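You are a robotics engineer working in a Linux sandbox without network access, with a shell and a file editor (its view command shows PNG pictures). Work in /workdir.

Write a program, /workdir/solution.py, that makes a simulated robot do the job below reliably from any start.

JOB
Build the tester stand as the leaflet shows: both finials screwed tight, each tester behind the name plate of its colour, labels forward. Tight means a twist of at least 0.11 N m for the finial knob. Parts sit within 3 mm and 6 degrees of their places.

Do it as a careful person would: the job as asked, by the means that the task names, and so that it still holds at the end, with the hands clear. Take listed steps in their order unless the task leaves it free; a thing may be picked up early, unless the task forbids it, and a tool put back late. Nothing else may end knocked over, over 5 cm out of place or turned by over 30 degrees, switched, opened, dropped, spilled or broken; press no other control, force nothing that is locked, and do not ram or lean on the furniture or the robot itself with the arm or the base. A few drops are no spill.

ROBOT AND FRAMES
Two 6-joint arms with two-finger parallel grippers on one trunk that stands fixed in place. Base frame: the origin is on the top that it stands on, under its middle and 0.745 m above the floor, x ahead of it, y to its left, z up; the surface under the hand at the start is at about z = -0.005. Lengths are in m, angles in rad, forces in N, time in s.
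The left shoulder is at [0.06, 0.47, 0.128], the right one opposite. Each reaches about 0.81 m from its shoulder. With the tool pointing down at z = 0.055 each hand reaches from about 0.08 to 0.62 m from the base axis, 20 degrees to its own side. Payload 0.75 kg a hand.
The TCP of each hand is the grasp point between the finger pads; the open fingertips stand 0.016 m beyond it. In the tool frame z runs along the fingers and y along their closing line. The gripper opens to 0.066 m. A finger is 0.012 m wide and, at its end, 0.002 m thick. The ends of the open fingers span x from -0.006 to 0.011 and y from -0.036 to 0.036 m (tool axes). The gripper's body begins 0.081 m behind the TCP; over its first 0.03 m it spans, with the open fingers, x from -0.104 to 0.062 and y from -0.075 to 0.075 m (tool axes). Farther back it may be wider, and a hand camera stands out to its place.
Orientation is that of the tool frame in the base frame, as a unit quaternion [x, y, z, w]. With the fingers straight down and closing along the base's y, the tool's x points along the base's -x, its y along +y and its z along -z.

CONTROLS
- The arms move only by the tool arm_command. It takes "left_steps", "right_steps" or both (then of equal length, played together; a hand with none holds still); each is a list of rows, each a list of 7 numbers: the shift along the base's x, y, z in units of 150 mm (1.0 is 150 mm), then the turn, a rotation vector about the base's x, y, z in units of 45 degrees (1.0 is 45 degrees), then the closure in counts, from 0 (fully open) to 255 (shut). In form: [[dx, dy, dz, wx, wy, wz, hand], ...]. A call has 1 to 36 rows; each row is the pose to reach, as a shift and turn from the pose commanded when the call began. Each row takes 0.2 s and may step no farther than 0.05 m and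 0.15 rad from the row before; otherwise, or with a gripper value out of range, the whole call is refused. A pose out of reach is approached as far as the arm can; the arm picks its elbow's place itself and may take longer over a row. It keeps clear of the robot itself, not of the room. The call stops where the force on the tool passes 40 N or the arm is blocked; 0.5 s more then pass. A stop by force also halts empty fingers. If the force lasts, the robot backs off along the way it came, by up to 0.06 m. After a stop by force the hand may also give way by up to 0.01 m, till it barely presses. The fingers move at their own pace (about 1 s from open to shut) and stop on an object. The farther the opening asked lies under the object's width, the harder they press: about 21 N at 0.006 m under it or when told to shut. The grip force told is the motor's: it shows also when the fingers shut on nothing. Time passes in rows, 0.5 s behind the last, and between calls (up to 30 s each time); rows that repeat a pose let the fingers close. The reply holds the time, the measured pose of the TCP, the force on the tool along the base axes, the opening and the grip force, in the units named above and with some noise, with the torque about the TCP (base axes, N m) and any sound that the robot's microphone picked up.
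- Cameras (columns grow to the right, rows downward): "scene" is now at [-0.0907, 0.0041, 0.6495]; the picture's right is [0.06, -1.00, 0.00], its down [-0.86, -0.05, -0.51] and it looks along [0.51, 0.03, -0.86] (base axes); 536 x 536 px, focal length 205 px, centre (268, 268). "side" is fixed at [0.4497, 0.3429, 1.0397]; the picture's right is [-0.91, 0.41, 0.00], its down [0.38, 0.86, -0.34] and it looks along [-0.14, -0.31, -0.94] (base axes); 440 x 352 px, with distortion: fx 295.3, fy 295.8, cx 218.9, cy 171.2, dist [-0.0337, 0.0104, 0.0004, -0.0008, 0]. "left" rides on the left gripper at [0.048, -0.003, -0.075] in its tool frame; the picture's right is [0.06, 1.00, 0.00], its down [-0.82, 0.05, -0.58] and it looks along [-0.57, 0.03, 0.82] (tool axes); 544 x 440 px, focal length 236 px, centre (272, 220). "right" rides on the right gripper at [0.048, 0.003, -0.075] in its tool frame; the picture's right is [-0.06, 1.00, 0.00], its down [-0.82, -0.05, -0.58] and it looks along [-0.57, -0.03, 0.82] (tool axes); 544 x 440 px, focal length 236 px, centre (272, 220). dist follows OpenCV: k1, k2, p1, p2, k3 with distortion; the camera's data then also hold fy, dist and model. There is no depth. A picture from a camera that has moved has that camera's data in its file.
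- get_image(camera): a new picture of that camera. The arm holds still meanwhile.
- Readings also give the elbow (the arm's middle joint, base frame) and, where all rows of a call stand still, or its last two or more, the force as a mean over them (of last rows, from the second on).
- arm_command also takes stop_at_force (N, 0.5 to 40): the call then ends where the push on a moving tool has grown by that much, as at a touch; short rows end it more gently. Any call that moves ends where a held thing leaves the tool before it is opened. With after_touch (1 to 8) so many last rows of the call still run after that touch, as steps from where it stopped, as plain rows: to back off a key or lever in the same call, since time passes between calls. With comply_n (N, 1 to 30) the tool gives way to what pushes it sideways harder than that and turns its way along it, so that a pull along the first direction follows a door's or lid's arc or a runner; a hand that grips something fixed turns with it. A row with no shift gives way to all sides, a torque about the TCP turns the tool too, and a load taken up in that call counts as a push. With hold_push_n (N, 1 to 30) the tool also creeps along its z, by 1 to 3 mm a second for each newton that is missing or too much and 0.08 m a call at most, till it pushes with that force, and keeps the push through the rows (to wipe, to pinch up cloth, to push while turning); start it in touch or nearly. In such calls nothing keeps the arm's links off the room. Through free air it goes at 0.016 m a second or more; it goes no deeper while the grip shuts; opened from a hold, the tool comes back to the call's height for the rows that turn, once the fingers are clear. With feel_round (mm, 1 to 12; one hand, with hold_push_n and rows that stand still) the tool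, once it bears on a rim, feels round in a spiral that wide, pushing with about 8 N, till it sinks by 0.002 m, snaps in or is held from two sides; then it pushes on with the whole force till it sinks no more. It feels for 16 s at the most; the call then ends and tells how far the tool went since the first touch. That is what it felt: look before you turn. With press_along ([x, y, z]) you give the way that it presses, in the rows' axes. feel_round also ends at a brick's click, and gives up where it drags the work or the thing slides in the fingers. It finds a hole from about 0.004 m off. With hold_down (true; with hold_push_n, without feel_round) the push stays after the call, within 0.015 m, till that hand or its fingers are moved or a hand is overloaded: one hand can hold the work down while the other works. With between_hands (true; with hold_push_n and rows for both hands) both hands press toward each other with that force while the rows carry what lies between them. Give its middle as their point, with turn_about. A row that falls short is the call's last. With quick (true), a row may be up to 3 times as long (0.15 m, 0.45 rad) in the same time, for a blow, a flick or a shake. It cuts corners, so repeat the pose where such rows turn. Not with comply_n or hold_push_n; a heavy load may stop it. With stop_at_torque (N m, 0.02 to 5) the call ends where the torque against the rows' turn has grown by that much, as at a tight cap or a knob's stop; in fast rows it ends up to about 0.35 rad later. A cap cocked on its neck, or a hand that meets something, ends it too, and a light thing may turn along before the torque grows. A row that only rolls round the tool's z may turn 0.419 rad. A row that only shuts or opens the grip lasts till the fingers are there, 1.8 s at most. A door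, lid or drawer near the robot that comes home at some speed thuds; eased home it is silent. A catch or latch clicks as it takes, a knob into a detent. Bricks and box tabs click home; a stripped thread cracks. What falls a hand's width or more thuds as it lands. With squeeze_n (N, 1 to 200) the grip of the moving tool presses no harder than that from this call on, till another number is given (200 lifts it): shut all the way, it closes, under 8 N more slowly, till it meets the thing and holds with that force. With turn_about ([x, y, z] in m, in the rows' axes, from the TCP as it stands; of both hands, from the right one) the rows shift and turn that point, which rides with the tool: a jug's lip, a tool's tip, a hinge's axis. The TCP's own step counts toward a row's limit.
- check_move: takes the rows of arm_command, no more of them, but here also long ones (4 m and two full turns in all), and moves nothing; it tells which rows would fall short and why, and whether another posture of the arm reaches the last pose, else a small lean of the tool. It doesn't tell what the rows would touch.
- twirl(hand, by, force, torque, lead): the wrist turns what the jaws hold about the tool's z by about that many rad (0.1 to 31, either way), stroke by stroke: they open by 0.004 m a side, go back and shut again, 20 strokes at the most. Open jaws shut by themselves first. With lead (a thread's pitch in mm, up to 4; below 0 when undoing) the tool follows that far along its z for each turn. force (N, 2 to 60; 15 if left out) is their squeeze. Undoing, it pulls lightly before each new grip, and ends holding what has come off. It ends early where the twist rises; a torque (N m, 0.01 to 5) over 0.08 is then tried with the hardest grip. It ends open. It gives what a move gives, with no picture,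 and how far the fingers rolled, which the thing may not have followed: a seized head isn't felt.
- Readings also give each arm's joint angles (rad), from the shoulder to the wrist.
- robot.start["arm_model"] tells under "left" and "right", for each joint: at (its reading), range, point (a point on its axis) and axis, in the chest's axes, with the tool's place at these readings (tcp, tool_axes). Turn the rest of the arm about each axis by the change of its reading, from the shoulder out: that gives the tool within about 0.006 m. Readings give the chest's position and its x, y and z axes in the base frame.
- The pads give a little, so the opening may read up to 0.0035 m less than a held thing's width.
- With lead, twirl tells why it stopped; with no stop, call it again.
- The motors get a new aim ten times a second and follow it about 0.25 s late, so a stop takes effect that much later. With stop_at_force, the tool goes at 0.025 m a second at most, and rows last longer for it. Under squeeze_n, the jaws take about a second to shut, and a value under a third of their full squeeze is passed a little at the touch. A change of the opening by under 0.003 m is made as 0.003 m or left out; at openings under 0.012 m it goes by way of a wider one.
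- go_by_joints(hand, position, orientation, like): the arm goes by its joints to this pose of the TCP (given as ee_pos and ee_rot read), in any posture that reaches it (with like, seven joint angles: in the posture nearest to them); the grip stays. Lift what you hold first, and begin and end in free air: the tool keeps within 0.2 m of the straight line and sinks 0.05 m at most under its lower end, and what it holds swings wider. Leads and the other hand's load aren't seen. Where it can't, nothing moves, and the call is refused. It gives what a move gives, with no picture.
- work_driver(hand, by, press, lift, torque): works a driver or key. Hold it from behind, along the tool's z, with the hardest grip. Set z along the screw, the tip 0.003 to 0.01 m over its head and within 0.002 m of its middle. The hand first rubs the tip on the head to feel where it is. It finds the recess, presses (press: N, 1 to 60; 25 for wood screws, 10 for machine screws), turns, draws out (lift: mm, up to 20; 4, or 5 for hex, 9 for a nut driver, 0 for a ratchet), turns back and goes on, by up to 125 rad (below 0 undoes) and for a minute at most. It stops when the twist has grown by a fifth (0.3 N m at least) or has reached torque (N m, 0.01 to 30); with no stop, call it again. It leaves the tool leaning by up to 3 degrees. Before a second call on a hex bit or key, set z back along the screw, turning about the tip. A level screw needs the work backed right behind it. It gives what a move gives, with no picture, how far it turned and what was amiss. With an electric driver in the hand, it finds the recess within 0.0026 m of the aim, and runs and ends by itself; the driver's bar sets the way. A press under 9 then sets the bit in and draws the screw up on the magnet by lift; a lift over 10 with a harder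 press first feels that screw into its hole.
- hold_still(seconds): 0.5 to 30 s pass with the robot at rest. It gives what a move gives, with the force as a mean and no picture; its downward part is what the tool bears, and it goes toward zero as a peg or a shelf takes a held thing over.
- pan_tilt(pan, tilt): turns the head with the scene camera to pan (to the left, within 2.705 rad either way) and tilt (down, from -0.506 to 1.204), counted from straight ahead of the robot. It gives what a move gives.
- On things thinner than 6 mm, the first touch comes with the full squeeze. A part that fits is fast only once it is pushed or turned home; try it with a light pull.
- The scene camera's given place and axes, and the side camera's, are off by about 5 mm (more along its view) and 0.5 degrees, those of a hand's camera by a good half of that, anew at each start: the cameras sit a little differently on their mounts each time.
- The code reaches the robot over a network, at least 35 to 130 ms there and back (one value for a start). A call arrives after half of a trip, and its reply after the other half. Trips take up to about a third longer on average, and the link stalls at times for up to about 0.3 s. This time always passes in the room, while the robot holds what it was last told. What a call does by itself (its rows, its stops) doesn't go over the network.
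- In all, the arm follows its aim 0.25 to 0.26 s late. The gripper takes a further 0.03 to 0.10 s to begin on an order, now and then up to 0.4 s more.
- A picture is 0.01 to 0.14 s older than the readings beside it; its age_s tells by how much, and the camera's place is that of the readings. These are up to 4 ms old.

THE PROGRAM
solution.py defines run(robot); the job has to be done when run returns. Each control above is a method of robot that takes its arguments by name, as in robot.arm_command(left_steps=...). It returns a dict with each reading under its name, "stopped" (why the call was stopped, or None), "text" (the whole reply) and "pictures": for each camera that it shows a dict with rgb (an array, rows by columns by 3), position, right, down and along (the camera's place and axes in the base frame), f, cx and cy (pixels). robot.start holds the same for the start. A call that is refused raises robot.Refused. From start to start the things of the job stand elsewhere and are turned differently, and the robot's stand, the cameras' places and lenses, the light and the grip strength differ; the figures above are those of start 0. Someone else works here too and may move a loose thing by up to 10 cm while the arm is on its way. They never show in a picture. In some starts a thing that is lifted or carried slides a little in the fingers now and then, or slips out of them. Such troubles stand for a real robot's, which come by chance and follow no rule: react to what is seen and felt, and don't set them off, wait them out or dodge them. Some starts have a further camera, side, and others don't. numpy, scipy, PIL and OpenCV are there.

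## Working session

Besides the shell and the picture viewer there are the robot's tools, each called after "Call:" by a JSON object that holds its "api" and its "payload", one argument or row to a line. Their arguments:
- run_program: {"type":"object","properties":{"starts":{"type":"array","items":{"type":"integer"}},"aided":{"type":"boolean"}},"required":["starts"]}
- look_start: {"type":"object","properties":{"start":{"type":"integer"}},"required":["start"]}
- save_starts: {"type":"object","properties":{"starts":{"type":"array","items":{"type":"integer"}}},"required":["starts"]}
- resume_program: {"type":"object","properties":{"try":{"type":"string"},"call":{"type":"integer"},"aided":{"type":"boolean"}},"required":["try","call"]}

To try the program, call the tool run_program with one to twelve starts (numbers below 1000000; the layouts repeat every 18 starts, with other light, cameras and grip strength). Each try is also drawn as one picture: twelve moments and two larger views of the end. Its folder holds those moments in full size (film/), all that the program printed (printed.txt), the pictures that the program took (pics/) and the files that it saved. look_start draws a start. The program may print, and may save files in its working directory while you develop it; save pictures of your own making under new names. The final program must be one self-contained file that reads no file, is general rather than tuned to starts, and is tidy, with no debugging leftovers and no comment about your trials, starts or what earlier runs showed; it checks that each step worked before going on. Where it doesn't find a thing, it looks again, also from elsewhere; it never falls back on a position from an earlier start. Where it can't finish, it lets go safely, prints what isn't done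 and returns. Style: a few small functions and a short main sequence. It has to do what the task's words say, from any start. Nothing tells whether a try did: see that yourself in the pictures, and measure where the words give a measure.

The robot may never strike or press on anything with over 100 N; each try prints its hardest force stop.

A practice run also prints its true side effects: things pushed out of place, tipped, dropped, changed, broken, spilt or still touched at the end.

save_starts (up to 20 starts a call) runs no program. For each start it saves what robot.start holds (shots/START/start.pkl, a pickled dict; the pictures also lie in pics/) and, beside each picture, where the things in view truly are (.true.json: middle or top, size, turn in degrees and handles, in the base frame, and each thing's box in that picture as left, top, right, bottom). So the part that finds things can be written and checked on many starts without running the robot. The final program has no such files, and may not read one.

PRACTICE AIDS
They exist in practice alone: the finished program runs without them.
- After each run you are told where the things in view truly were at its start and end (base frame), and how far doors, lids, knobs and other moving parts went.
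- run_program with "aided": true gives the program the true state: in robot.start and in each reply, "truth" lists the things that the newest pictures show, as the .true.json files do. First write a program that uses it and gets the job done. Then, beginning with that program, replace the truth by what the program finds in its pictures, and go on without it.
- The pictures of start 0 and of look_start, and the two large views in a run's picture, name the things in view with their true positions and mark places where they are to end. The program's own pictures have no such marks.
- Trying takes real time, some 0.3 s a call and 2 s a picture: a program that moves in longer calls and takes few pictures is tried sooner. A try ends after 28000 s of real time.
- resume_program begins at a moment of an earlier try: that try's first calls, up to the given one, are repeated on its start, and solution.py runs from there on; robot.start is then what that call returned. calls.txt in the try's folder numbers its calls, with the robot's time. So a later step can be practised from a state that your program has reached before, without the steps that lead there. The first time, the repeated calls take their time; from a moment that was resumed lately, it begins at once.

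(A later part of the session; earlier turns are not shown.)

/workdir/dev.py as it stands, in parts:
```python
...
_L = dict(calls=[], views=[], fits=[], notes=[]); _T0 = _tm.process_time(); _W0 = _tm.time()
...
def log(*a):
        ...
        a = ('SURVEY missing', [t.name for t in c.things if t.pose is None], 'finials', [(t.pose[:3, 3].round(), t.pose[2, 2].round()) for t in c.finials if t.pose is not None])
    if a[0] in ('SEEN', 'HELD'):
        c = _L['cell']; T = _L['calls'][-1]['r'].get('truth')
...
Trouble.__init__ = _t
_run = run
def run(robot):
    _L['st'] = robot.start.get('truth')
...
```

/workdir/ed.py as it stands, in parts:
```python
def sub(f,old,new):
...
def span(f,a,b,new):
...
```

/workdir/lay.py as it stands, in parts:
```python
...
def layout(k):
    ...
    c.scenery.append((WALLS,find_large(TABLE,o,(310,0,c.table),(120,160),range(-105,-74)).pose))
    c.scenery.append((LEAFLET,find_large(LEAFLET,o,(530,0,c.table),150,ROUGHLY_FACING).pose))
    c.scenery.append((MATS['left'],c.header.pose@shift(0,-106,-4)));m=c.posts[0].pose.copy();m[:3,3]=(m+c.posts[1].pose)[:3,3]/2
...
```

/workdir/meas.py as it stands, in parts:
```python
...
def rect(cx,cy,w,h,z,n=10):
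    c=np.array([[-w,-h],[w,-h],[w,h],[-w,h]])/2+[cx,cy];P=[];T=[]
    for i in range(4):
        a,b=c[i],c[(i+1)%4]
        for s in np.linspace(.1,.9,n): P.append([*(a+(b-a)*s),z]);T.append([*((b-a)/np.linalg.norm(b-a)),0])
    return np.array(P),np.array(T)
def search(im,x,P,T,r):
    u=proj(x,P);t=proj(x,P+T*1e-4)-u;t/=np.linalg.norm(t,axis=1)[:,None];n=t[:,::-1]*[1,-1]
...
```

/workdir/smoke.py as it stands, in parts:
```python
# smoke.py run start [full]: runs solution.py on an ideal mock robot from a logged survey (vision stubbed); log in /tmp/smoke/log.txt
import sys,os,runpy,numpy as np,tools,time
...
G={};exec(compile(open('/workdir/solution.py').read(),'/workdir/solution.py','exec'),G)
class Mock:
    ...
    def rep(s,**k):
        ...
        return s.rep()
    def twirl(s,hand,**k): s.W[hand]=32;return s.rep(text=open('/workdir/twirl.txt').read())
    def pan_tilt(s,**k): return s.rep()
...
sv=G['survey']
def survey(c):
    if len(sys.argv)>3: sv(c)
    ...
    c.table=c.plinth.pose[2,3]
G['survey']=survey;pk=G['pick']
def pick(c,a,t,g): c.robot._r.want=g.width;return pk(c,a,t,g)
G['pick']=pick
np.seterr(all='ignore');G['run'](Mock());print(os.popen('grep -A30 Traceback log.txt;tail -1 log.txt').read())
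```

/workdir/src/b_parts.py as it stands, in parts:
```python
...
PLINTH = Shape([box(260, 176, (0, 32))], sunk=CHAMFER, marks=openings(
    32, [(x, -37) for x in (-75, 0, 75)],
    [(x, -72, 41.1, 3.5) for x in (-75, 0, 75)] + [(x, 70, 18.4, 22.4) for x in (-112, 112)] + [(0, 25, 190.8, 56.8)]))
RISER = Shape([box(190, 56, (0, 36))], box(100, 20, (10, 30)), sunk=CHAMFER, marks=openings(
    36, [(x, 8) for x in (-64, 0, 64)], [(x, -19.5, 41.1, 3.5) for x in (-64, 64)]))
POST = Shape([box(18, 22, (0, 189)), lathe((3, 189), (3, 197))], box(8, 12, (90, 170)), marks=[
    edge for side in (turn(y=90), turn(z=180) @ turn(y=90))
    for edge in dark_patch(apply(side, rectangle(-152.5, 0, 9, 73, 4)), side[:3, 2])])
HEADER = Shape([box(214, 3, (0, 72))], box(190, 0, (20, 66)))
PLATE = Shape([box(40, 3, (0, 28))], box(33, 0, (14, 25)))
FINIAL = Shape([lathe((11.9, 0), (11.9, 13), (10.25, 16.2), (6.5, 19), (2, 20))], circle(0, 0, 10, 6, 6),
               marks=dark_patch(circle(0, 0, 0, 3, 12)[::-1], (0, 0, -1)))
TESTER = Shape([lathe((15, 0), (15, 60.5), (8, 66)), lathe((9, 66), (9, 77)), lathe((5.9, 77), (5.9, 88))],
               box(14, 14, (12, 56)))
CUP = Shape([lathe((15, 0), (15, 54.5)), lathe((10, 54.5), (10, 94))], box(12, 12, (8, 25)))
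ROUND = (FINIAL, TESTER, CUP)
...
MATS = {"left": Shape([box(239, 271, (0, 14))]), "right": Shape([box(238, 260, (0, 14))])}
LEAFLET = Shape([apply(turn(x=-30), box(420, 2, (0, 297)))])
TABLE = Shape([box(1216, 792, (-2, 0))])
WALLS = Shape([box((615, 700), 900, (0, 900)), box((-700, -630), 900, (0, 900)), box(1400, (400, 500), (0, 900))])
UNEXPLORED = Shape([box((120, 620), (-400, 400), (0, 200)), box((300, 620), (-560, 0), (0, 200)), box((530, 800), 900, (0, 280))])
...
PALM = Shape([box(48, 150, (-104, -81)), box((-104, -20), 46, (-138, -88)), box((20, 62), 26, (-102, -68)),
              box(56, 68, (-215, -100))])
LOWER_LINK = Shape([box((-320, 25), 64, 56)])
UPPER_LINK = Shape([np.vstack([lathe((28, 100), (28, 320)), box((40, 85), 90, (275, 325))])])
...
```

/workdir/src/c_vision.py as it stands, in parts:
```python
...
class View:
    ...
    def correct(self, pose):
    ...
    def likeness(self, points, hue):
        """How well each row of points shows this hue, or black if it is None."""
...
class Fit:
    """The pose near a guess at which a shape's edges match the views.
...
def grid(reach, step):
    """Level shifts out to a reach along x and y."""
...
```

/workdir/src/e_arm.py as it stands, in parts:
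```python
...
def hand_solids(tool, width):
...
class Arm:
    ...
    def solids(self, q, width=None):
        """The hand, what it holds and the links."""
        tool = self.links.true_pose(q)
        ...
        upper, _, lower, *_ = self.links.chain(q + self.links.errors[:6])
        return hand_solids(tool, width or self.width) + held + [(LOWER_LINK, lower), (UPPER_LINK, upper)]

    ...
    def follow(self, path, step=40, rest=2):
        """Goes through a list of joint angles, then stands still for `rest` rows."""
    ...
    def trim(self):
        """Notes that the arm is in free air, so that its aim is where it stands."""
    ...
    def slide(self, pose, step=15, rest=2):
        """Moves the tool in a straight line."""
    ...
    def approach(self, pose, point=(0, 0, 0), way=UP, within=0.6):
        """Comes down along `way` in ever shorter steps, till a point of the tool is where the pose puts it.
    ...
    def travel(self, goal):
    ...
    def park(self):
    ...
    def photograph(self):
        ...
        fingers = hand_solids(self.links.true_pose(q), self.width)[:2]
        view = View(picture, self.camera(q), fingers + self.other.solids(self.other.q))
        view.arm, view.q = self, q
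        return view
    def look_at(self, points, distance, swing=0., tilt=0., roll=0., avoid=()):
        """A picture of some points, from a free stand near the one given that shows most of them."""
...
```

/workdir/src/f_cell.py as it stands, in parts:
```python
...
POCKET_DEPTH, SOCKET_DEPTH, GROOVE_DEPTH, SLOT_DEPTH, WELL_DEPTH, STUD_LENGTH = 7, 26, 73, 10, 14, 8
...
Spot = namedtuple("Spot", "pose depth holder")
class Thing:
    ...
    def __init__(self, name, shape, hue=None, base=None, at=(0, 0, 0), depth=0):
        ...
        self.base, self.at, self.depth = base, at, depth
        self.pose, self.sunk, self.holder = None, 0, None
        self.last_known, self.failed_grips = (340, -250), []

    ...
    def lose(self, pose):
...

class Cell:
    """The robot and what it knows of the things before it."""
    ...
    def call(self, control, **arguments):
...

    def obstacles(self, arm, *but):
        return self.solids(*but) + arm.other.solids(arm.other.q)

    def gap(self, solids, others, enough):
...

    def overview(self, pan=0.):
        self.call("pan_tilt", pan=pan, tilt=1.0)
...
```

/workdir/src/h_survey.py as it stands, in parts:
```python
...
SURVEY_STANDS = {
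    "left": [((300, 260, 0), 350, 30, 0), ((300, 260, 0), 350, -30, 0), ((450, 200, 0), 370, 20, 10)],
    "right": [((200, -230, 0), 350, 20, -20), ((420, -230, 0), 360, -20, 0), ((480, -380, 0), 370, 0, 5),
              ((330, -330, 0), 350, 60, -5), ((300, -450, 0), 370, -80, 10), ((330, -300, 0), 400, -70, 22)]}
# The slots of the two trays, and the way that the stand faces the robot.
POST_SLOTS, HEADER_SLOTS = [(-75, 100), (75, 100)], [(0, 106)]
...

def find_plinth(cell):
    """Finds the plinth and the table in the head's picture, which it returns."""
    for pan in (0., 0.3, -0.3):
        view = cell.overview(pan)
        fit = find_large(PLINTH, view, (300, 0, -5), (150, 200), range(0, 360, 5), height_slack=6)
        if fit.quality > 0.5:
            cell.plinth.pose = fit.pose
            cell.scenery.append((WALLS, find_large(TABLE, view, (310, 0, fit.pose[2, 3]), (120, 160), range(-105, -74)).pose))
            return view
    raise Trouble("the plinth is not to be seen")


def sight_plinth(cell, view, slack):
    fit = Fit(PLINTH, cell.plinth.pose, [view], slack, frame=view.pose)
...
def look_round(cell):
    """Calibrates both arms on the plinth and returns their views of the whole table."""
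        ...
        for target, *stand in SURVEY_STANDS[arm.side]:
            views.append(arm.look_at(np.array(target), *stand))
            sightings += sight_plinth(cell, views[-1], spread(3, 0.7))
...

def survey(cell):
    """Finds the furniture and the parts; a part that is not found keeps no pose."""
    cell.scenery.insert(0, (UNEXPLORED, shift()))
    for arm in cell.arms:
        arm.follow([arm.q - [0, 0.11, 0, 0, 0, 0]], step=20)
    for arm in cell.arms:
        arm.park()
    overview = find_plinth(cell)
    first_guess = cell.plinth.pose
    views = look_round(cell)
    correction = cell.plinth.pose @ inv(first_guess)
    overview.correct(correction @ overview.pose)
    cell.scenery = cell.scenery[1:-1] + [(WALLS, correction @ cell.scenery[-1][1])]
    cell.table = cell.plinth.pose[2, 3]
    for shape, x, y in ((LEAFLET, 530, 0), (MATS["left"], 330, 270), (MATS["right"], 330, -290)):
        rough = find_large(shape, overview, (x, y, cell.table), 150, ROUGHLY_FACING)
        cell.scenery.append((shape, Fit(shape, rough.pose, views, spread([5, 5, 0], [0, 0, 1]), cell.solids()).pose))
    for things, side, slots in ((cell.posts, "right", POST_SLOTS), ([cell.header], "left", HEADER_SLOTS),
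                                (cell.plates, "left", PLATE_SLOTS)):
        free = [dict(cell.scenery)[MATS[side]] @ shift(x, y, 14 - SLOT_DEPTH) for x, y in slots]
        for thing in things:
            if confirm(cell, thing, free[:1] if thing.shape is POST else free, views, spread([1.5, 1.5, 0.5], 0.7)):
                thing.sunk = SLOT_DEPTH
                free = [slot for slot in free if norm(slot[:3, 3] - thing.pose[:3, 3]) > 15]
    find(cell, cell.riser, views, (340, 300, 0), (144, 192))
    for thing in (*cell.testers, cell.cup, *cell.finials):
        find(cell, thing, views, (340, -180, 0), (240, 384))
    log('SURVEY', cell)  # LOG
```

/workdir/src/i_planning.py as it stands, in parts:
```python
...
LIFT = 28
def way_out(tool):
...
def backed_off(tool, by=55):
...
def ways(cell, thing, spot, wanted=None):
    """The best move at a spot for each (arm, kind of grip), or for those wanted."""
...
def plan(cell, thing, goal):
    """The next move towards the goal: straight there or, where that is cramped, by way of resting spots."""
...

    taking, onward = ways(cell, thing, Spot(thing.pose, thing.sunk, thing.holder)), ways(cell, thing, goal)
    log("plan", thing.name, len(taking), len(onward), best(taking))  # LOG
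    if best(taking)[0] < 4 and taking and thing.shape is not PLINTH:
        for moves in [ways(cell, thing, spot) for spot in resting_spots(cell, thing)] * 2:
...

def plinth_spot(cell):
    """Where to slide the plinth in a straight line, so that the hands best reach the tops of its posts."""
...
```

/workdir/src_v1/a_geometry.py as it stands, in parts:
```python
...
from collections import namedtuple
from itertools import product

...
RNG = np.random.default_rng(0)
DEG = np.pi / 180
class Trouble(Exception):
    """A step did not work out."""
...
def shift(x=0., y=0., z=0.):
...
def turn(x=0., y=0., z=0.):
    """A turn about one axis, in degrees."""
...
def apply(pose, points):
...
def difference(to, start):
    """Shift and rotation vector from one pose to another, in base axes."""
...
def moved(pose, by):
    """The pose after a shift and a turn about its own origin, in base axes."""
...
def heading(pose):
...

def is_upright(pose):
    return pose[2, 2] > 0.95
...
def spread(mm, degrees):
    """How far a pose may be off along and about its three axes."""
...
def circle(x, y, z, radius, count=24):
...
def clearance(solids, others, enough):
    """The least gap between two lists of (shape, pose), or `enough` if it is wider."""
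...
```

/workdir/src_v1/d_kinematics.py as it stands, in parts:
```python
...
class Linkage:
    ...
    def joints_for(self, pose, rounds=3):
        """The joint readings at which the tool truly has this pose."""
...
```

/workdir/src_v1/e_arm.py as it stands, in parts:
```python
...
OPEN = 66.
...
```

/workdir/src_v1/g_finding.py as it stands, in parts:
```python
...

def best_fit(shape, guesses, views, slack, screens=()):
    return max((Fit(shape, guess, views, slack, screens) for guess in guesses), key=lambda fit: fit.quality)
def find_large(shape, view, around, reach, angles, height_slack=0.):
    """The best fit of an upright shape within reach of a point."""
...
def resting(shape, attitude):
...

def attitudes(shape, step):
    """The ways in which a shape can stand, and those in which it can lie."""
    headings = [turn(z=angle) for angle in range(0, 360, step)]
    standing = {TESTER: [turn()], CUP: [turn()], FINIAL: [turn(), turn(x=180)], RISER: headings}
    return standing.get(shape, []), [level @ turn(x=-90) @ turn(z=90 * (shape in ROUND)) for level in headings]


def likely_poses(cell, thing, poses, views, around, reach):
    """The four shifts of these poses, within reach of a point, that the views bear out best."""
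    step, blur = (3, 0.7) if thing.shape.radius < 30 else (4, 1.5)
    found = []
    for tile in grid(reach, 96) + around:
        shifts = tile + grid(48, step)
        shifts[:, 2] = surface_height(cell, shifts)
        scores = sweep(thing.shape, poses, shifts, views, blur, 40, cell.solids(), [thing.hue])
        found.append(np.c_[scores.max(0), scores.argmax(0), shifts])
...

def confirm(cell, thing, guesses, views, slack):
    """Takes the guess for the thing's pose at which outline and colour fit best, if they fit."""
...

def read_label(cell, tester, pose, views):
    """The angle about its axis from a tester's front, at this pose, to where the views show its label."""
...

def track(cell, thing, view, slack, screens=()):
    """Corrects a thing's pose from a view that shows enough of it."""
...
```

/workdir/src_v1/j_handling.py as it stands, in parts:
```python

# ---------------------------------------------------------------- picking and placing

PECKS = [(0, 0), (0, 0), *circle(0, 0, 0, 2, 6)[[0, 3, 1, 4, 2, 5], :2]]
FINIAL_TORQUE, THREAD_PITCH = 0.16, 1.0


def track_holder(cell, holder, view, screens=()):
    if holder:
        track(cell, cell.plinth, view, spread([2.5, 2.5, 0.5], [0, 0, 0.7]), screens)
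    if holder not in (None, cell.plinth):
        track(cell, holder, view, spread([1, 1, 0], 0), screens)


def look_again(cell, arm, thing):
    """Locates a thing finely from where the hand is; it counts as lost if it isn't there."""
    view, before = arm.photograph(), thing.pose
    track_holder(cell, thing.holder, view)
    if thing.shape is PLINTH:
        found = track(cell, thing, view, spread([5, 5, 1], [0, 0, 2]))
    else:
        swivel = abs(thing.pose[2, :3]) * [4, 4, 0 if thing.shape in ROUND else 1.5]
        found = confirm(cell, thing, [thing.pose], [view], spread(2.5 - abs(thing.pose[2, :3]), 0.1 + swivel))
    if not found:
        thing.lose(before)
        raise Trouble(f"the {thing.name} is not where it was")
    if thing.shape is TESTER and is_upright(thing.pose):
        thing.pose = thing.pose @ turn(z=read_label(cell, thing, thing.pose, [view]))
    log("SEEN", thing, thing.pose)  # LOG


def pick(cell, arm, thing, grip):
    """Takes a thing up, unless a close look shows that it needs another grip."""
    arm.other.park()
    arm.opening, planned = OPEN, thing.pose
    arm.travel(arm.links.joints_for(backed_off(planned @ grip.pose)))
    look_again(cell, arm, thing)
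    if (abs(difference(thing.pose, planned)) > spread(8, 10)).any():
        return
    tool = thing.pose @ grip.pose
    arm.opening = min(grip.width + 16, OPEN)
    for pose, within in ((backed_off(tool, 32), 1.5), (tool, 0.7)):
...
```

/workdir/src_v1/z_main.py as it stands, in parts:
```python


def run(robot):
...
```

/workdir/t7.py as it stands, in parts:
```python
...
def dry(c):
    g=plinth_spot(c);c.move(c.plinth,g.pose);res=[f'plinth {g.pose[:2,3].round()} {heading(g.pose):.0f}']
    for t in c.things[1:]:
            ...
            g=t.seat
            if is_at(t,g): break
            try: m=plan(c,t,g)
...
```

```bash
cd /workdir && python3 - <<'E'
from ed import *
span('i','def plinth_spot',None,'''def plinth_slide(cell):
    """The free slide and turn of the plinth that best brings its posts within reach; None if none is worth it."""
    def strain(by):
        tops = apply(moved(start, by), [post.at for post in cell.posts])[:, :2]
        reach = cdist(tops, [arm.links.shoulder[:2] for arm in cell.arms])
        too_near = max(0, 165 - cdist(tops, [(-40, 0)]).min())
        off_middle = abs(start[:2, 3] + by[:2] - (225, 0)).sum()
        return max(*reach.min(1), reach[:, 0].min()) + 3 * too_near + 0.5 * off_middle + 0.3 * abs(by[5]) / DEG

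    def room(by):
        plinth = [(PLINTH, moved(start, by))]
        return min(clearance(plinth, others, 8), clearance(plinth, [solid for solid in others if solid[0] in ROUND], 24) / 3)

    start, others, stay = cell.plinth.pose, cell.solids(cell.plinth), np.zeros(6)
    slides = [np.r_[by, 0, 0, angle * DEG] for by, angle in product(grid((96, 80), 4) * [2, 1, 1], range(-90, 91, 6))]
    at_first, worth = room(stay), strain(stay) - 15
    for value, by in sorted(zip(map(strain, slides), slides), key=lambda entry: entry[0]):
        if value < worth and all(room(by * share) >= min(at_first - 1 + 12 * share, 8) for share in np.linspace(1, 0.1, 10)):
            log("plinth slide", by / spread(1, 1), round(value), round(worth))  # LOG
            return by
    return None
''')
sub('i','''    if best(taking)[0] < 4 and taking and thing.shape is not PLINTH:''','''    if best(taking)[0] < 5 and taking and thing.shape is not PLINTH:''')
sub('i','ways(cell, thing, Spot(thing.pose, thing.sunk, thing.holder))','ways(cell, thing, thing.spot)')
sub('e','''        return hand_solids(tool, width or self.width) + held + [(LOWER_LINK, lower), (UPPER_LINK, upper)]''',
'''        return hand_solids(tool, width or self.width) + [(LOWER_LINK, lower), (UPPER_LINK, upper)] + held''')
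sub('e','"""The hand, what it holds and the links."""','"""The fingers, the palm, the links and what the hand holds."""')
sub('e','self.other.solids(self.other.q))\n        view.arm','self.other.solids(self.other.q)[:5])\n        view.arm')
span('f','        self.pose, self.sunk, self.holder = None, 0, None\n','class Cell','''        self.pose, self.sunk, self.holder, self.is_tight = None, 0, None, False
        self.last_known, self.failed_grips = (340, -250, 0), []

    @property
    def spot(self):
        return Spot(self.pose, self.sunk, self.holder)

    @property
    def seat(self):
        return Spot(self.base.pose @ shift(*self.at) @ shift(z=-self.depth), self.depth, self.base)

    @property
    def is_done(self):
        if self.holder is not self.base or not self.sunk:
            return False
        off = inv(self.seat.pose) @ self.pose
        return norm(off[:2, 3]) < 8 and {TESTER: abs(heading(off)) < 3.5, FINIAL: self.is_tight}.get(self.shape, True)


''')
sub('f','''    def overview(self''','''    def lose(self, thing, pose):
        """Notes that a thing, last known at this pose, has to be looked for."""
        for other in self.things:
            if other.holder is thing:
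                self.lose(other, other.pose)
        thing.pose, thing.sunk, thing.holder, thing.last_known = None, 0, None, (*pose[:2, 3], 20)

    def overview(self''')
# ---- finding
span('g','def attitudes','def likely_poses','''def attitudes(shape, step):
    """The ways in which a shape can stand, and those in which it can lie."""
    headings = [turn(z=angle) for angle in range(0, 360, step)]
    standing = {TESTER: [turn()], CUP: [turn()], FINIAL: [turn(), turn(x=180)], RISER: headings, POST: headings}
    rolls = (90,) if shape in ROUND else (0, 90) if shape is POST else (0,)
    return standing.get(shape, []), [level @ turn(x=-90) @ turn(z=roll) for level, roll in product(headings, rolls)]


def looseness(shape, pose, mm):
    """The slack of a thing that rests at a pose: it slides and swivels, but hardly tilts."""
    up = abs(pose[2, :3])
    return spread(mm - up * (mm - 1), (1 + 3 * up) * [1, 1, shape not in ROUND])


''')
span('g','def confirm(','def read_label','''def confirm(cell, thing, guesses, views, slack=None):
    """Takes the guess for the thing's pose at which outline and colour fit best, if they fit."""
    best = 0.4
    for guess in guesses:
        near, loose = showing(cell, thing, guess, views), looseness(thing.shape, guess, 2.5) if slack is None else slack
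        fit = Fit(thing.shape, guess, near, loose, cell.solids(thing), guess @ shift(*thing.shape.middle * (slack is None)))
        colour = sum(view.likeness(apply(fit.pose, [thing.shape.core]), thing.hue)[0] for view in near) / (len(near) + 0.1)
        log("   ", thing.name, "colour %.2f q %.2f" % (colour, fit.quality), len(near), fit.pose[:3, 3], fit.pose[2, 2].round(2))  # LOG
        if fit.quality * min(1, colour / 0.35) > best:
            best, thing.pose = fit.quality * min(1, colour / 0.35), fit.pose
    return best > 0.4


def find_loose(cell, thing, views):
    """Looks all over the table for a thing that stands or lies loose."""
    shape = thing.shape
    for group in filter(None, attitudes(shape, 10)):
        guesses = list(likely_poses(cell, thing, [resting(shape, one) for one in group], views))
        if confirm(cell, thing, guesses + [guess @ turn(z=180) for guess in guesses if shape is RISER], views):
            if shape is FINIAL:
                middle, (standing, lying) = shift(*apply(thing.pose, shape.middle)), attitudes(shape, 20)
                confirm(cell, thing, [shift(z=z) @ middle @ one @ shift(*-shape.middle) for one, z in
                                      [*product(standing, (-5, 0, 5)), *product(lying, [0])]], views)
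            return True
    return False


def find(cell, thing, views):
    """Looks for a thing in the slots of its tray, in its seat and loose."""
    side, slots = TRAY_SLOTS.get(thing.shape, ("left", []))
    spots = [Spot(dict(cell.scenery)[MATS[side]] @ shift(x, y, 14 - SLOT_DEPTH), SLOT_DEPTH, None) for x, y in slots]
    spots += [thing.seat] if thing.failed_grips and thing.base.pose is not None else []
    taken = [pose[:3, 3] for shape, pose in cell.solids() if shape is thing.shape]
    spots = [spot for spot in spots if all(norm(spot.pose[:3, 3] - place) > 15 for place in taken)]
    if confirm(cell, thing, [spot.pose for spot in spots], views, IN_SLOT):
        _, thing.sunk, thing.holder = min(spots, key=lambda spot: norm(spot.pose - thing.pose))
    elif not find_loose(cell, thing, views):
        return
    if thing.shape is TESTER and is_upright(thing.pose):
        thing.pose = thing.pose @ turn(z=read_label(cell, thing, thing.pose, views))


''')
sub('g','''def likely_poses(cell, thing, poses, views, around, reach):
    """The four shifts of these poses, within reach of a point, that the views bear out best."""''','''def likely_poses(cell, thing, poses, views):
    """The four shifts of these poses over the table that the views bear out best."""''')
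sub('g','for tile in grid(reach, 96) + around:','for tile in grid((288, 528), 96) + (320, -20, 0):')
sub('g','''def best_fit(''','''TRAY_SLOTS = {POST: ("right", [(-75, 100), (75, 100)]), HEADER: ("left", [(0, 106)]),
              PLATE: ("left", [(-72, -41), (0, -41), (72, -41), (-40, -106), (40, -106)])}
IN_SLOT = spread([1.5, 1.5, 0.5], [1, 1, 0.7])


def best_fit(''')
span('g','def track(',None,'''def track(cell, thing, views, slack):
    """Corrects a thing's pose from views that show enough of it."""
    fit = Fit(thing.shape, thing.pose, views, slack, cell.solids(thing) + cell.loads())
    if fit.quality > 0.45 and fit.count > 40:
        cell.move(thing, fit.pose)
        return True
    return False


def align(cell, view):
    """Corrects a view's camera so that it shows the plinth where that is known to be."""
    fit = Fit(PLINTH, cell.plinth.pose, [view], spread(2, 0.3), cell.solids(cell.plinth) + cell.loads(), view.pose)
    if fit.quality > 0.45 and fit.count > 40:
        view.correct(cell.plinth.pose @ inv(fit.pose) @ view.pose)
        return True
    return False
''')
sub('f','''    def obstacles(self, arm, *but):
        return self.solids(*but) +''','''    def loads(self):
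        return [(arm.load.shape, arm.pose @ arm.grip) for arm in self.arms if arm.load]

    def obstacles(self, arm):
        return self.solids() +''')
# ---- survey
span('h','# The slots of the two trays','def find_plinth','''FACING_ROBOT = range(-120, -59, 2)


''')
span('h','def find_plinth','def sight_plinth','''def find_plinth(cell):
    """Finds the plinth roughly in the head's picture, which it returns."""
    for pan in (0., 0.3, -0.3):
        view = cell.overview(pan)
        fit = find_large(PLINTH, view, (300, 0, -5), (170, 200), range(0, 360, 5), height_slack=6)
        if fit.quality > 0.5:
            cell.move(cell.plinth, fit.pose)
            return view
    raise Trouble("the plinth is not to be seen")


''')
sub('h','views.append(arm.look_at(np.array(target), *stand))','views.append(arm.look_at(target, *stand))')
span('h','def survey(',None,'''def survey(cell):
    """Finds the furniture and the parts; a part that is not found keeps no pose."""
    cell.scenery = cell.body + [(UNEXPLORED, shift())]
    for arm in cell.arms:
        arm.follow([arm.q + [0, -0.2, 0.15, 0, -0.05, 0]], step=20)
    for arm in cell.arms:
        arm.park()
    overview = find_plinth(cell)
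    first_guess = cell.plinth.pose
    table = find_large(TABLE, overview, (310, 0, first_guess[2, 3]), (120, 160), range(-105, -74)).pose
    cell.scenery.append((WALLS, table))
    views = look_round(cell)
    correction = cell.plinth.pose @ inv(first_guess)
    overview.correct(correction @ overview.pose)
    cell.scenery, cell.table = cell.body + [(WALLS, correction @ table)], cell.plinth.pose[2, 3]
    for shape, x, y in ((LEAFLET, 530, 0), (MATS["left"], 330, 270), (MATS["right"], 330, -290)):
        rough = find_large(shape, overview, (x, y, cell.table), 150, FACING_ROBOT)
        cell.scenery.append((shape, Fit(shape, rough.pose, views, spread([5, 5, 0], [0, 0, 1]), cell.solids()).pose))
    find_missing(cell, views)
    log('SURVEY', cell)  # LOG


def find_missing(cell, views):
    for thing in sorted(cell.things, key=lambda thing: -thing.shape.radius):
        if thing.pose is None:
            find(cell, thing, views)


def take_stock(cell):
    """Looks at the whole table afresh, and finds what is lost or no longer where it was."""
    views = []
    for arm in cell.arms:
        arm.other.park()
        stands = [(apply(cell.plinth.pose, (0, 0, 60)), 340, swing, 20) for swing in (-45, 0, 45)] + SURVEY_STANDS[arm.side]
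        stands += [(thing.last_known, 290, swing, 10) for thing, swing in product(cell.things, (-50, 50))
                   if thing.pose is None and thing.last_known[1] * arm.sign > -80][:4]
        views += [arm.look_at(target + RNG.normal(size=3) * 15, *stand) for target, *stand in stands]
        arm.park()
    if not track(cell, cell.plinth, views, spread([3, 3, 1], [0, 0, 1])):
        find_plinth(cell)
        if not track(cell, cell.plinth, views, spread(8, [0, 0, 2])):
            raise Trouble("the plinth is not to be seen")
    for thing in cell.things[1:]:
        if thing.pose is not None and showing(cell, thing, thing.pose, views):
            if not confirm(cell, thing, [thing.pose], views, IN_SLOT if thing.sunk else None):
                cell.lose(thing, thing.pose)
    log("STOCK lost", [t.name for t in cell.things if t.pose is None])  # LOG
    find_missing(cell, views)
    log("STOCK missing", [t.name for t in cell.things if t.pose is None])  # LOG
''')
open('src/j_handling.py','w').write('''

# ---------------------------------------------------------------- picking and placing

PECKS = [(0, 0), (0, 0), *circle(0, 0, 0, 1.5, 6)[[0, 3, 1, 4, 2, 5], :2]]
FINIAL_TORQUE, THREAD_PITCH, TOUCH_FORCE = 0.16, 1.0, 9
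IN_HAND = spread([1.5, 1, 1.5], [1, 2, 1.5])


def look(cell, eyes, thing, holder):
    """Pictures from these arms' cameras, by which what bears the thing is located anew."""
    views = [arm.photograph() for arm in eyes]
    if holder:
        seen = [track(cell, cell.plinth, views[:1], spread([2, 2, 0.5], [0, 0, 0.5]))] + [align(cell, view) for view in views[1:]]
        if holder is cell.riser:
            seen.append(track(cell, holder, views, spread([1, 1, 0], 0)))
        for post in cell.posts:
            if holder is post or thing is cell.header:
                seen.append(track(cell, post, views, spread([0.7, 0.7, 0], [1, 1, 0])))
        if len(eyes) > 1 and not any(seen):
            raise Trouble(f"the {holder.name} is not where it was")
    return views


def check_resting(cell, eyes, thing):
    """Locates a thing finely from where the hands are; it counts as lost if it isn't there."""
    views = look(cell, eyes, thing, thing.holder)
    if thing is cell.plinth:
        if not track(cell, thing, views, spread([5, 5, 1], [0, 0, 2])):
            raise Trouble("the plinth is not where it was")
    elif not confirm(cell, thing, [thing.pose], views, IN_SLOT if thing.sunk else None):
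        cell.lose(thing, thing.pose)
        raise Trouble(f"the {thing.name} is not where it should be")
    if thing.shape is TESTER and is_upright(thing.pose):
        thing.pose = thing.pose @ turn(z=read_label(cell, thing, thing.pose, views[:1]))
    log("SEEN", thing, thing.pose)  # LOG


def check_held(cell, eyes, holder):
    """Locates the thing that the first arm holds and what it is to go on, in the same pictures."""
    arm, shape = eyes[0], eyes[0].load.shape
    views, tool = look(cell, eyes, arm.load, holder), arm.pose
    firm, slid = (Fit(shape, tool @ arm.grip, views, IN_HAND * wider, cell.solids(), tool) for wider in (1, [4, 1, 4, 2, 5, 3]))
    fit = slid if slid.quality > firm.quality + 0.06 else firm
    if fit.quality < 0.3:
        raise Trouble(f"the {arm.load.name} has shifted in the fingers")
    arm.grip = inv(tool) @ fit.pose @ turn(z=heading(inv(fit.pose) @ tool @ arm.grip) * (shape in ROUND))
    if shape is TESTER:
        spin = read_label(cell, arm.load, tool @ arm.grip, views[:1])
        log("label in hand", spin)  # LOG
        arm.grip = arm.grip @ turn(z=spin * (abs(spin) < 12))
    log("HELD", arm.load, tool @ arm.grip)  # LOG


def grasp(cell, arm, thing, grip):
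    """Closes the hand on a thing, unless a close look shows that it needs another grip."""
    arm.other.park()
    arm.opening, planned = OPEN, thing.pose
    arm.travel(arm.links.joints_for(backed_off(planned @ grip.pose)))
    check_resting(cell, [arm], thing)
    if (abs(difference(thing.pose, planned)) > spread(6, 8)).any():
        return False
    tool = thing.pose @ grip.pose
    arm.opening = min(grip.width + 16, OPEN)
    arm.approach(tool, way=way_out(tool), within=1.2)
    log("at grip", difference(arm.pose, tool) / spread(1, 1))  # LOG
    if norm(difference(arm.pose, tool)[:3]) > 5:
        raise Trouble(f"the hand does not get to the {thing.name}")
    arm.opening = 0
    arm.follow([], rest=8)
    log("gripped", thing.name, round(arm.width, 1), difference(arm.pose, tool) / spread(1, 1))  # LOG
    if not max(grip.width - 5, 0.7) < arm.width < grip.width + 3:
        raise Trouble(f"the fingers missed the {thing.name}")
    arm.load, arm.grip = thing, shift(y=-(inv(arm.pose) @ tool)[1, 3]) @ inv(arm.pose) @ thing.pose
    return True


def sink(arm, most, step=5):
    """Lowers the hand till it, or what it holds, bears on something."""
    start = arm.pose
    for depth in np.arange(step, most + step, step):
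        arm.slide(shift(z=-depth) @ start, step=5)
        log("   sink", depth, difference(arm.pose, start)[:3].round(1), arm.cell.readings[arm.side + "_contact_force"])  # LOG
        if (arm.pose - start)[2, 3] + depth > 2.5 and arm.cell.readings[arm.side + "_contact_force"][2] > TOUCH_FORCE:
            break
    arm.follow([arm.q])


def bring_observer(arm, goal, depth):
    """Has the other hand's camera watch the place where the held thing goes in, if it can."""
    foot = arm.load.shape.points[arm.load.shape.points[:, 2] == 0]
    seated = goal @ inv(arm.grip)
    room = [solid for tool in (arm.pose, seated, backed_off(seated)) for solid in arm.solids(arm.links.joints_for(tool))]
    if arm.load.shape is FINIAL:
        room += [(PALM, seated @ turn(z=angle)) for angle in range(0, 360, 45)]
    try:
        arm.other.look_at(apply(shift(z=depth + 15) @ goal, foot), 280, 25 * arm.other.sign, 35, avoid=room)
        return [arm.other]
    except Trouble:
        return []


def between_posts(cell, goal):
    """The header card's pose between the tops of the posts, which have play in their sockets."""
    left, right = (apply(post.pose, (0, 0, 180))[:2] for post in cell.posts)
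    return shift(*(left + right) / 2, goal[2, 3]) @ turn(z=np.arctan2(*(right - left)[::-1]) / DEG)


def insert(cell, arm, spot):
    """Carries the held thing to a spot and lowers it, again and again till the cameras show it in."""
    thing, (goal, depth, holder) = arm.load, spot
    foot = thing.shape.points[thing.shape.points[:, 2] == 0]
    on_holder = inv(holder.pose) @ goal if holder else None

    def sighted_goal():
        check_held(cell, eyes, holder)
        pose = holder.pose @ on_holder if holder else spot.pose
        return between_posts(cell, pose) if holder and thing is cell.header else pose

    arm.travel(arm.links.joints_for(shift(z=depth + LIFT) @ goal @ inv(arm.grip)))
    eyes = [arm] + (bring_observer(arm, goal, depth) if holder and depth else [])
    for tries, peck in enumerate(PECKS):
        tool = shift(*peck) @ sighted_goal() @ inv(arm.grip) if holder not in cell.posts else sighted_goal() @ inv(arm.grip)
        if cell.gap(hand_solids(tool, arm.width), cell.solids(), 0) < -3:
            raise Trouble(f"the {thing.name} sits too far askew in the fingers")
        arm.approach(shift(z=depth + 3.5) @ tool, arm.grip[:3, 3], within=0.6 if depth else 2)
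        log("hover", difference(arm.pose @ arm.grip, tool @ arm.grip) / spread(1, 1))  # LOG
        sink(arm, depth + 16, 5 if depth < 30 else 7)
        goal = sighted_goal()
        off = apply(arm.pose @ arm.grip, foot) - apply(goal, foot)
        aside, above = norm(off[:, :2].mean(0)), off[:, 2].max()
        log("down", thing.name, "aside %.1f above %.1f" % (aside, above), difference(arm.pose @ arm.grip, goal) / spread(1, 1))  # LOG
        if not depth or (aside < 1.3 + 0.2 * tries if holder in cell.posts else aside < 4 and above < min(1.5 + depth / 2, 8)):
            cell.move(thing, goal)
            thing.sunk, thing.holder = depth, holder
            return eyes
        arm.slide(shift(z=depth + LIFT - above) @ arm.pose, step=8)
    raise Trouble(f"the {thing.name} does not go in")


def screw_tight(cell, arm):
    for _ in range(6):
        stopped = cell.call("twirl", hand=arm.side, by=30, force=15, torque=FINIAL_TORQUE, lead=THREAD_PITCH)["stopped"]
        arm.opening = arm.width
        arm.trim()
        if stopped:
            break
    if "torque asked for" not in (stopped or ""):
        raise Trouble(f"the {arm.load.name} does not get tight")
    arm.load.is_tight = True


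def let_go(arm):
    """Opens a little and backs away."""
    arm.load, arm.opening = None, min(arm.width + 16, OPEN)
    arm.follow([], rest=5)
    arm.slide(backed_off(arm.pose), step=10, rest=0)
    arm.opening = OPEN
    arm.follow([], rest=4)
    arm.trim()


def transfer(cell, thing, move):
    """Takes a thing to the move's spot or, if it doesn't go in there, back to where it was."""
    arm, origin, eyes = move.arm, thing.spot, [move.arm]
    if thing.holder not in cell.posts:
        thing.sunk, thing.holder, thing.is_tight = 0, None, False
        arm.slide(shift(z=origin.depth + LIFT + 4) @ arm.pose, step=6)
        arm.trim()
        try:
            eyes = insert(cell, arm, move.spot)
        except Trouble:
            if arm.width > 0.7:
                arm.other.park()
                insert(cell, arm, origin)
                let_go(arm)
            raise
    if thing.holder in cell.posts:
        screw_tight(cell, arm)
    let_go(arm)
    check_resting(cell, eyes, thing)


def bring(cell, thing):
    """Gets a thing into its place, in as many moves as that takes."""
    for _ in range(8):
        log("STATE", cell, thing)  # LOG
        if thing.pose is None:
            raise Trouble(f"the {thing.name} is not to be found")
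        if thing.is_done:
            return
        move = plan(cell, thing, thing.seat)
        thing.failed_grips.append((move.arm, thing.pose @ move.grip.pose))
        if grasp(cell, move.arm, thing, move.grip):
            transfer(cell, thing, move)
        thing.failed_grips.pop()
    raise Trouble(f"the {thing.name} does not come right")


def draw_near(cell, plinth):
    """Slides the plinth, which is too heavy to carry, to where both hands can work on it."""
    for _ in range(4):
        by = plinth_slide(cell)
        if by is None:
            return
        _, arm, grip, (goal, *_) = plan(cell, plinth, Spot(moved(plinth.pose, by), 0, None))
        if grasp(cell, arm, plinth, grip):
            for share in np.linspace(1, 0, 3 + int(abs(by[5]) / (12 * DEG))):
                arm.slide(shift(z=10) @ moved(goal, -by * share) @ inv(arm.grip), step=6)
                plinth.pose = level(arm.pose @ arm.grip, cell.table)
                if track(cell, plinth, [arm.photograph()], spread(4, [2, 2, 4])):
                    plinth.pose = level(plinth.pose, cell.table)
                    arm.grip = arm.grip @ inv(level(arm.pose @ arm.grip, cell.table)) @ plinth.pose
                log("slid", difference(plinth.pose, moved(goal, -by * share)) / spread(1, 1), difference(arm.pose @ arm.grip, plinth.pose) / spread(1, 1), round(arm.width, 1), cell.readings[arm.side + "_contact_force"])  # LOG
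            arm.slide(plinth.pose @ inv(arm.grip), step=6)
            let_go(arm)
            check_resting(cell, [arm], plinth)


def clear_hands(cell):
    """Sets down whatever is still held, and notes what was dropped."""
    for arm in cell.arms:
        if arm.load not in (None, cell.plinth):
            if arm.width > 0.7 and not arm.load.sunk:
                sink(arm, arm.pose[2, 3], 8)
            cell.lose(arm.load, arm.pose)
        if arm.opening < OPEN:
            let_go(arm)
''')
sub('a','''def is_upright(pose):''','''def level(pose, height):
    """The pose stood upright at this height."""
    return shift(*pose[:2, 3], height) @ turn(z=heading(pose))


def is_upright(pose):''')
sub('f','''    def loads(self):
        return [(arm.load.shape, arm.pose @ arm.grip) for arm in self.arms if arm.load]''','''    def loads(self):
        return [(arm.load.shape, arm.pose @ arm.grip) for arm in self.arms if arm.load not in (None, self.plinth)]''')
sub('g','if thing.failed_grips and thing.base.pose is not None else []','if thing.base.pose is not None else []')
open('src/z_main.py','w').write('''

# ---------------------------------------------------------------- the job

def persist(cell, step, thing):
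    """Does a step; after a trouble it looks at everything afresh and tries again."""
    for attempt in range(5):
        try:
            if attempt:
                clear_hands(cell)
                take_stock(cell)
            return step(cell, thing)
        except Trouble as trouble:
            print(f"Trouble: {trouble}.")
    raise Trouble(f"the {thing.name} could not be put in its place")


def build(cell):
    survey(cell)
    if any(thing.pose is None for thing in cell.things):
        take_stock(cell)
    persist(cell, draw_near, cell.plinth)
    for _ in range(3):
        for thing in cell.things[1:]:
            persist(cell, bring, thing)
        take_stock(cell)
        if all(thing.is_done for thing in cell.things[1:]):
            return
    raise Trouble("some parts do not stay in their places")


def run(robot):
    cell = Cell(robot)
    try:
        build(cell)
        print("The stand is built.")
    except Trouble as trouble:
        with suppress(Trouble):
            clear_hands(cell)
            for arm in cell.arms:
                arm.park()
        print(f"Giving up: {trouble}. Not done: {', '.join(t.name for t in cell.things[1:] if not t.is_done)}.")
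''')
sub('a','from itertools import product','from contextlib import suppress\nfrom itertools import product')
sub('dev.py',"    if a[0] in ('SEEN', 'HELD'):","""    if a[0] == 'STATE':
        c = a[1]; _L.setdefault('states', []).append((len(_L['calls']), a[2].name, [(t.pose, t.sunk, c.things.index(t.holder) if t.holder else None, t.is_tight) for t in c.things])); return
    if a[0] in ('SEEN', 'HELD'):
        if a[1].shape in (FINIAL, PLINTH): return""")
sub('dev.py',"_run = run\n","""_persist = persist
def persist(cell, step, thing):
    try: _persist(cell, step, thing)
    except Trouble:
        if thing.shape not in (*ROUND, PLATE) or _L.get('gave up', 0) > 1: raise
        _L['gave up'] = _L.get('gave up', 0) + 1; clear_hands(cell)
    if thing is cell.things[-1] and _L.get('gave up'): raise Trouble('dev: skipped parts')
_print = print; _said = set()
def print(*a, **k):
    if k: return _print(*a, **k)
    if a[0][:60] not in _said: _said.add(a[0][:60]); _print(a[0][:150], *a[1:])
_run = run
""")
sub('lay.py','ROUGHLY_FACING','FACING_ROBOT')
sub('t7.py',"    g=plinth_spot(c);c.move(c.plinth,g.pose);res=[f'plinth {g.pose[:2,3].round()} {heading(g.pose):.0f}']","""    res=[]
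    for i in range(4):
        by=plinth_slide(c)
        if by is None: break
        g=c.plinth.pose=moved(c.plinth.pose,by);res+=[f'plinth {g[:2,3].round()} {heading(g):.0f}']""")
sub('t7.py',"if is_at(t,g): break","t.is_tight=True\n            if t.is_done: break")
sub('smoke.py',"s.rep(text=open('/workdir/twirl.txt').read())","s.rep(stopped='the twist at the wrist rose to the torque asked for')")
sub('smoke.py',"pk=G['pick']","pk=G['grasp']");sub('smoke.py',"G['pick']=pick","G['grasp']=pick\nsk=G['sink'];G['sink']=lambda a,most,step=5:sk(a,most-12.5-1e-6,(most-12.5)/2)")
E
export OMP_NUM_THREADS=1; ./build.sh; (timeout 570 python3 t7.py 0 3 6 10 12 14 15 1 > o1.txt 2>&1 &  timeout 570 python3 smoke.py 13 14 2>&1 | uniq -c | tail -30 > o2.txt; wait); cat o1.txt o2.txt
```

```text
0 fin right post r0w24m9>370,0 l0w24m13 | blue plate l15w40m10>294,-8 r-15w40m14 | blotter cup r-115w30m11>3,-230 r55w30m13 40s
3 plinth [189.  53.] -115 | fin left post r0w24m11>115,-34 l0w24m15 | green plate l20w3m2 26s
6 plinth [261.   5.] 150 | blotter cup r-35w30m3>70,-150 l25w30m19 | purple tester r15w18m10>308,12 l40w30m14 | green tester r10w30m5 72s
10 plinth [244.  17.] 170 | header card FAIL(40,34) | fin left post r140w24m-6>62,-157 r90w24m-4>62,-157 r90w24m-4>62,-157 r90w24m-4>62,-157 r90w24m-4>62,-157 r90w24m-4>62,-157 | blue tester r25w30m12>140,65 l30w18m15 | blotter cup r10w30m15>212,53 l25w30m19 99s
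12 plinth [220. -19.] 74 | plinth [220.  -3.] 86 | fin right post r0w24m10>252,32 l0w24m14 | blue plate l15w40m10>291,-8 r-15w40m14 27s
14 plinth [221.  33.] 6 | fin left post r-25w24m11>333,14 l0w24m15 | fin right post r-25w24m11>333,14 l0w24m15 | purple plate l30w40m9>228,-38 r-15w40m14 38s
15 plinth [218.  41.] 124 | fin left post r230w24m5>42,-222 r-40w24m9>70,-150 r0w24m15 | fin right post FAIL(0,2) | blotter cup r-90w30m11>103,-116 r55w30m15>70,-150 l25w30m19 | purple tester r25w30m12>304,-33 l40w30m15 | green tester r30w18m5 106s
1 plinth [224. -82.] -88 | fin left post r230w24m-6>62,-157 r90w24m-4>62,-157 r90w24m-4>62,-157 r90w24m-4>62,-157 r90w24m-4>62,-157 r90w24m-4>62,-157 | fin right post r25w24m-4>400,-60 r0w24m15 | purple plate l30w40m9 r-15w40m14 | green plate l15w40m10 r15w40m14 62s
      1 Trouble: the hand does not get to the plinth.
      1 Giving up: the plinth could not be put in its place. Not done: riser, left post, right post, header card, finial of the left post, finial of the right
      1 [214] END cpu 27 wall 28 sim 432 pics 65
      1 
```

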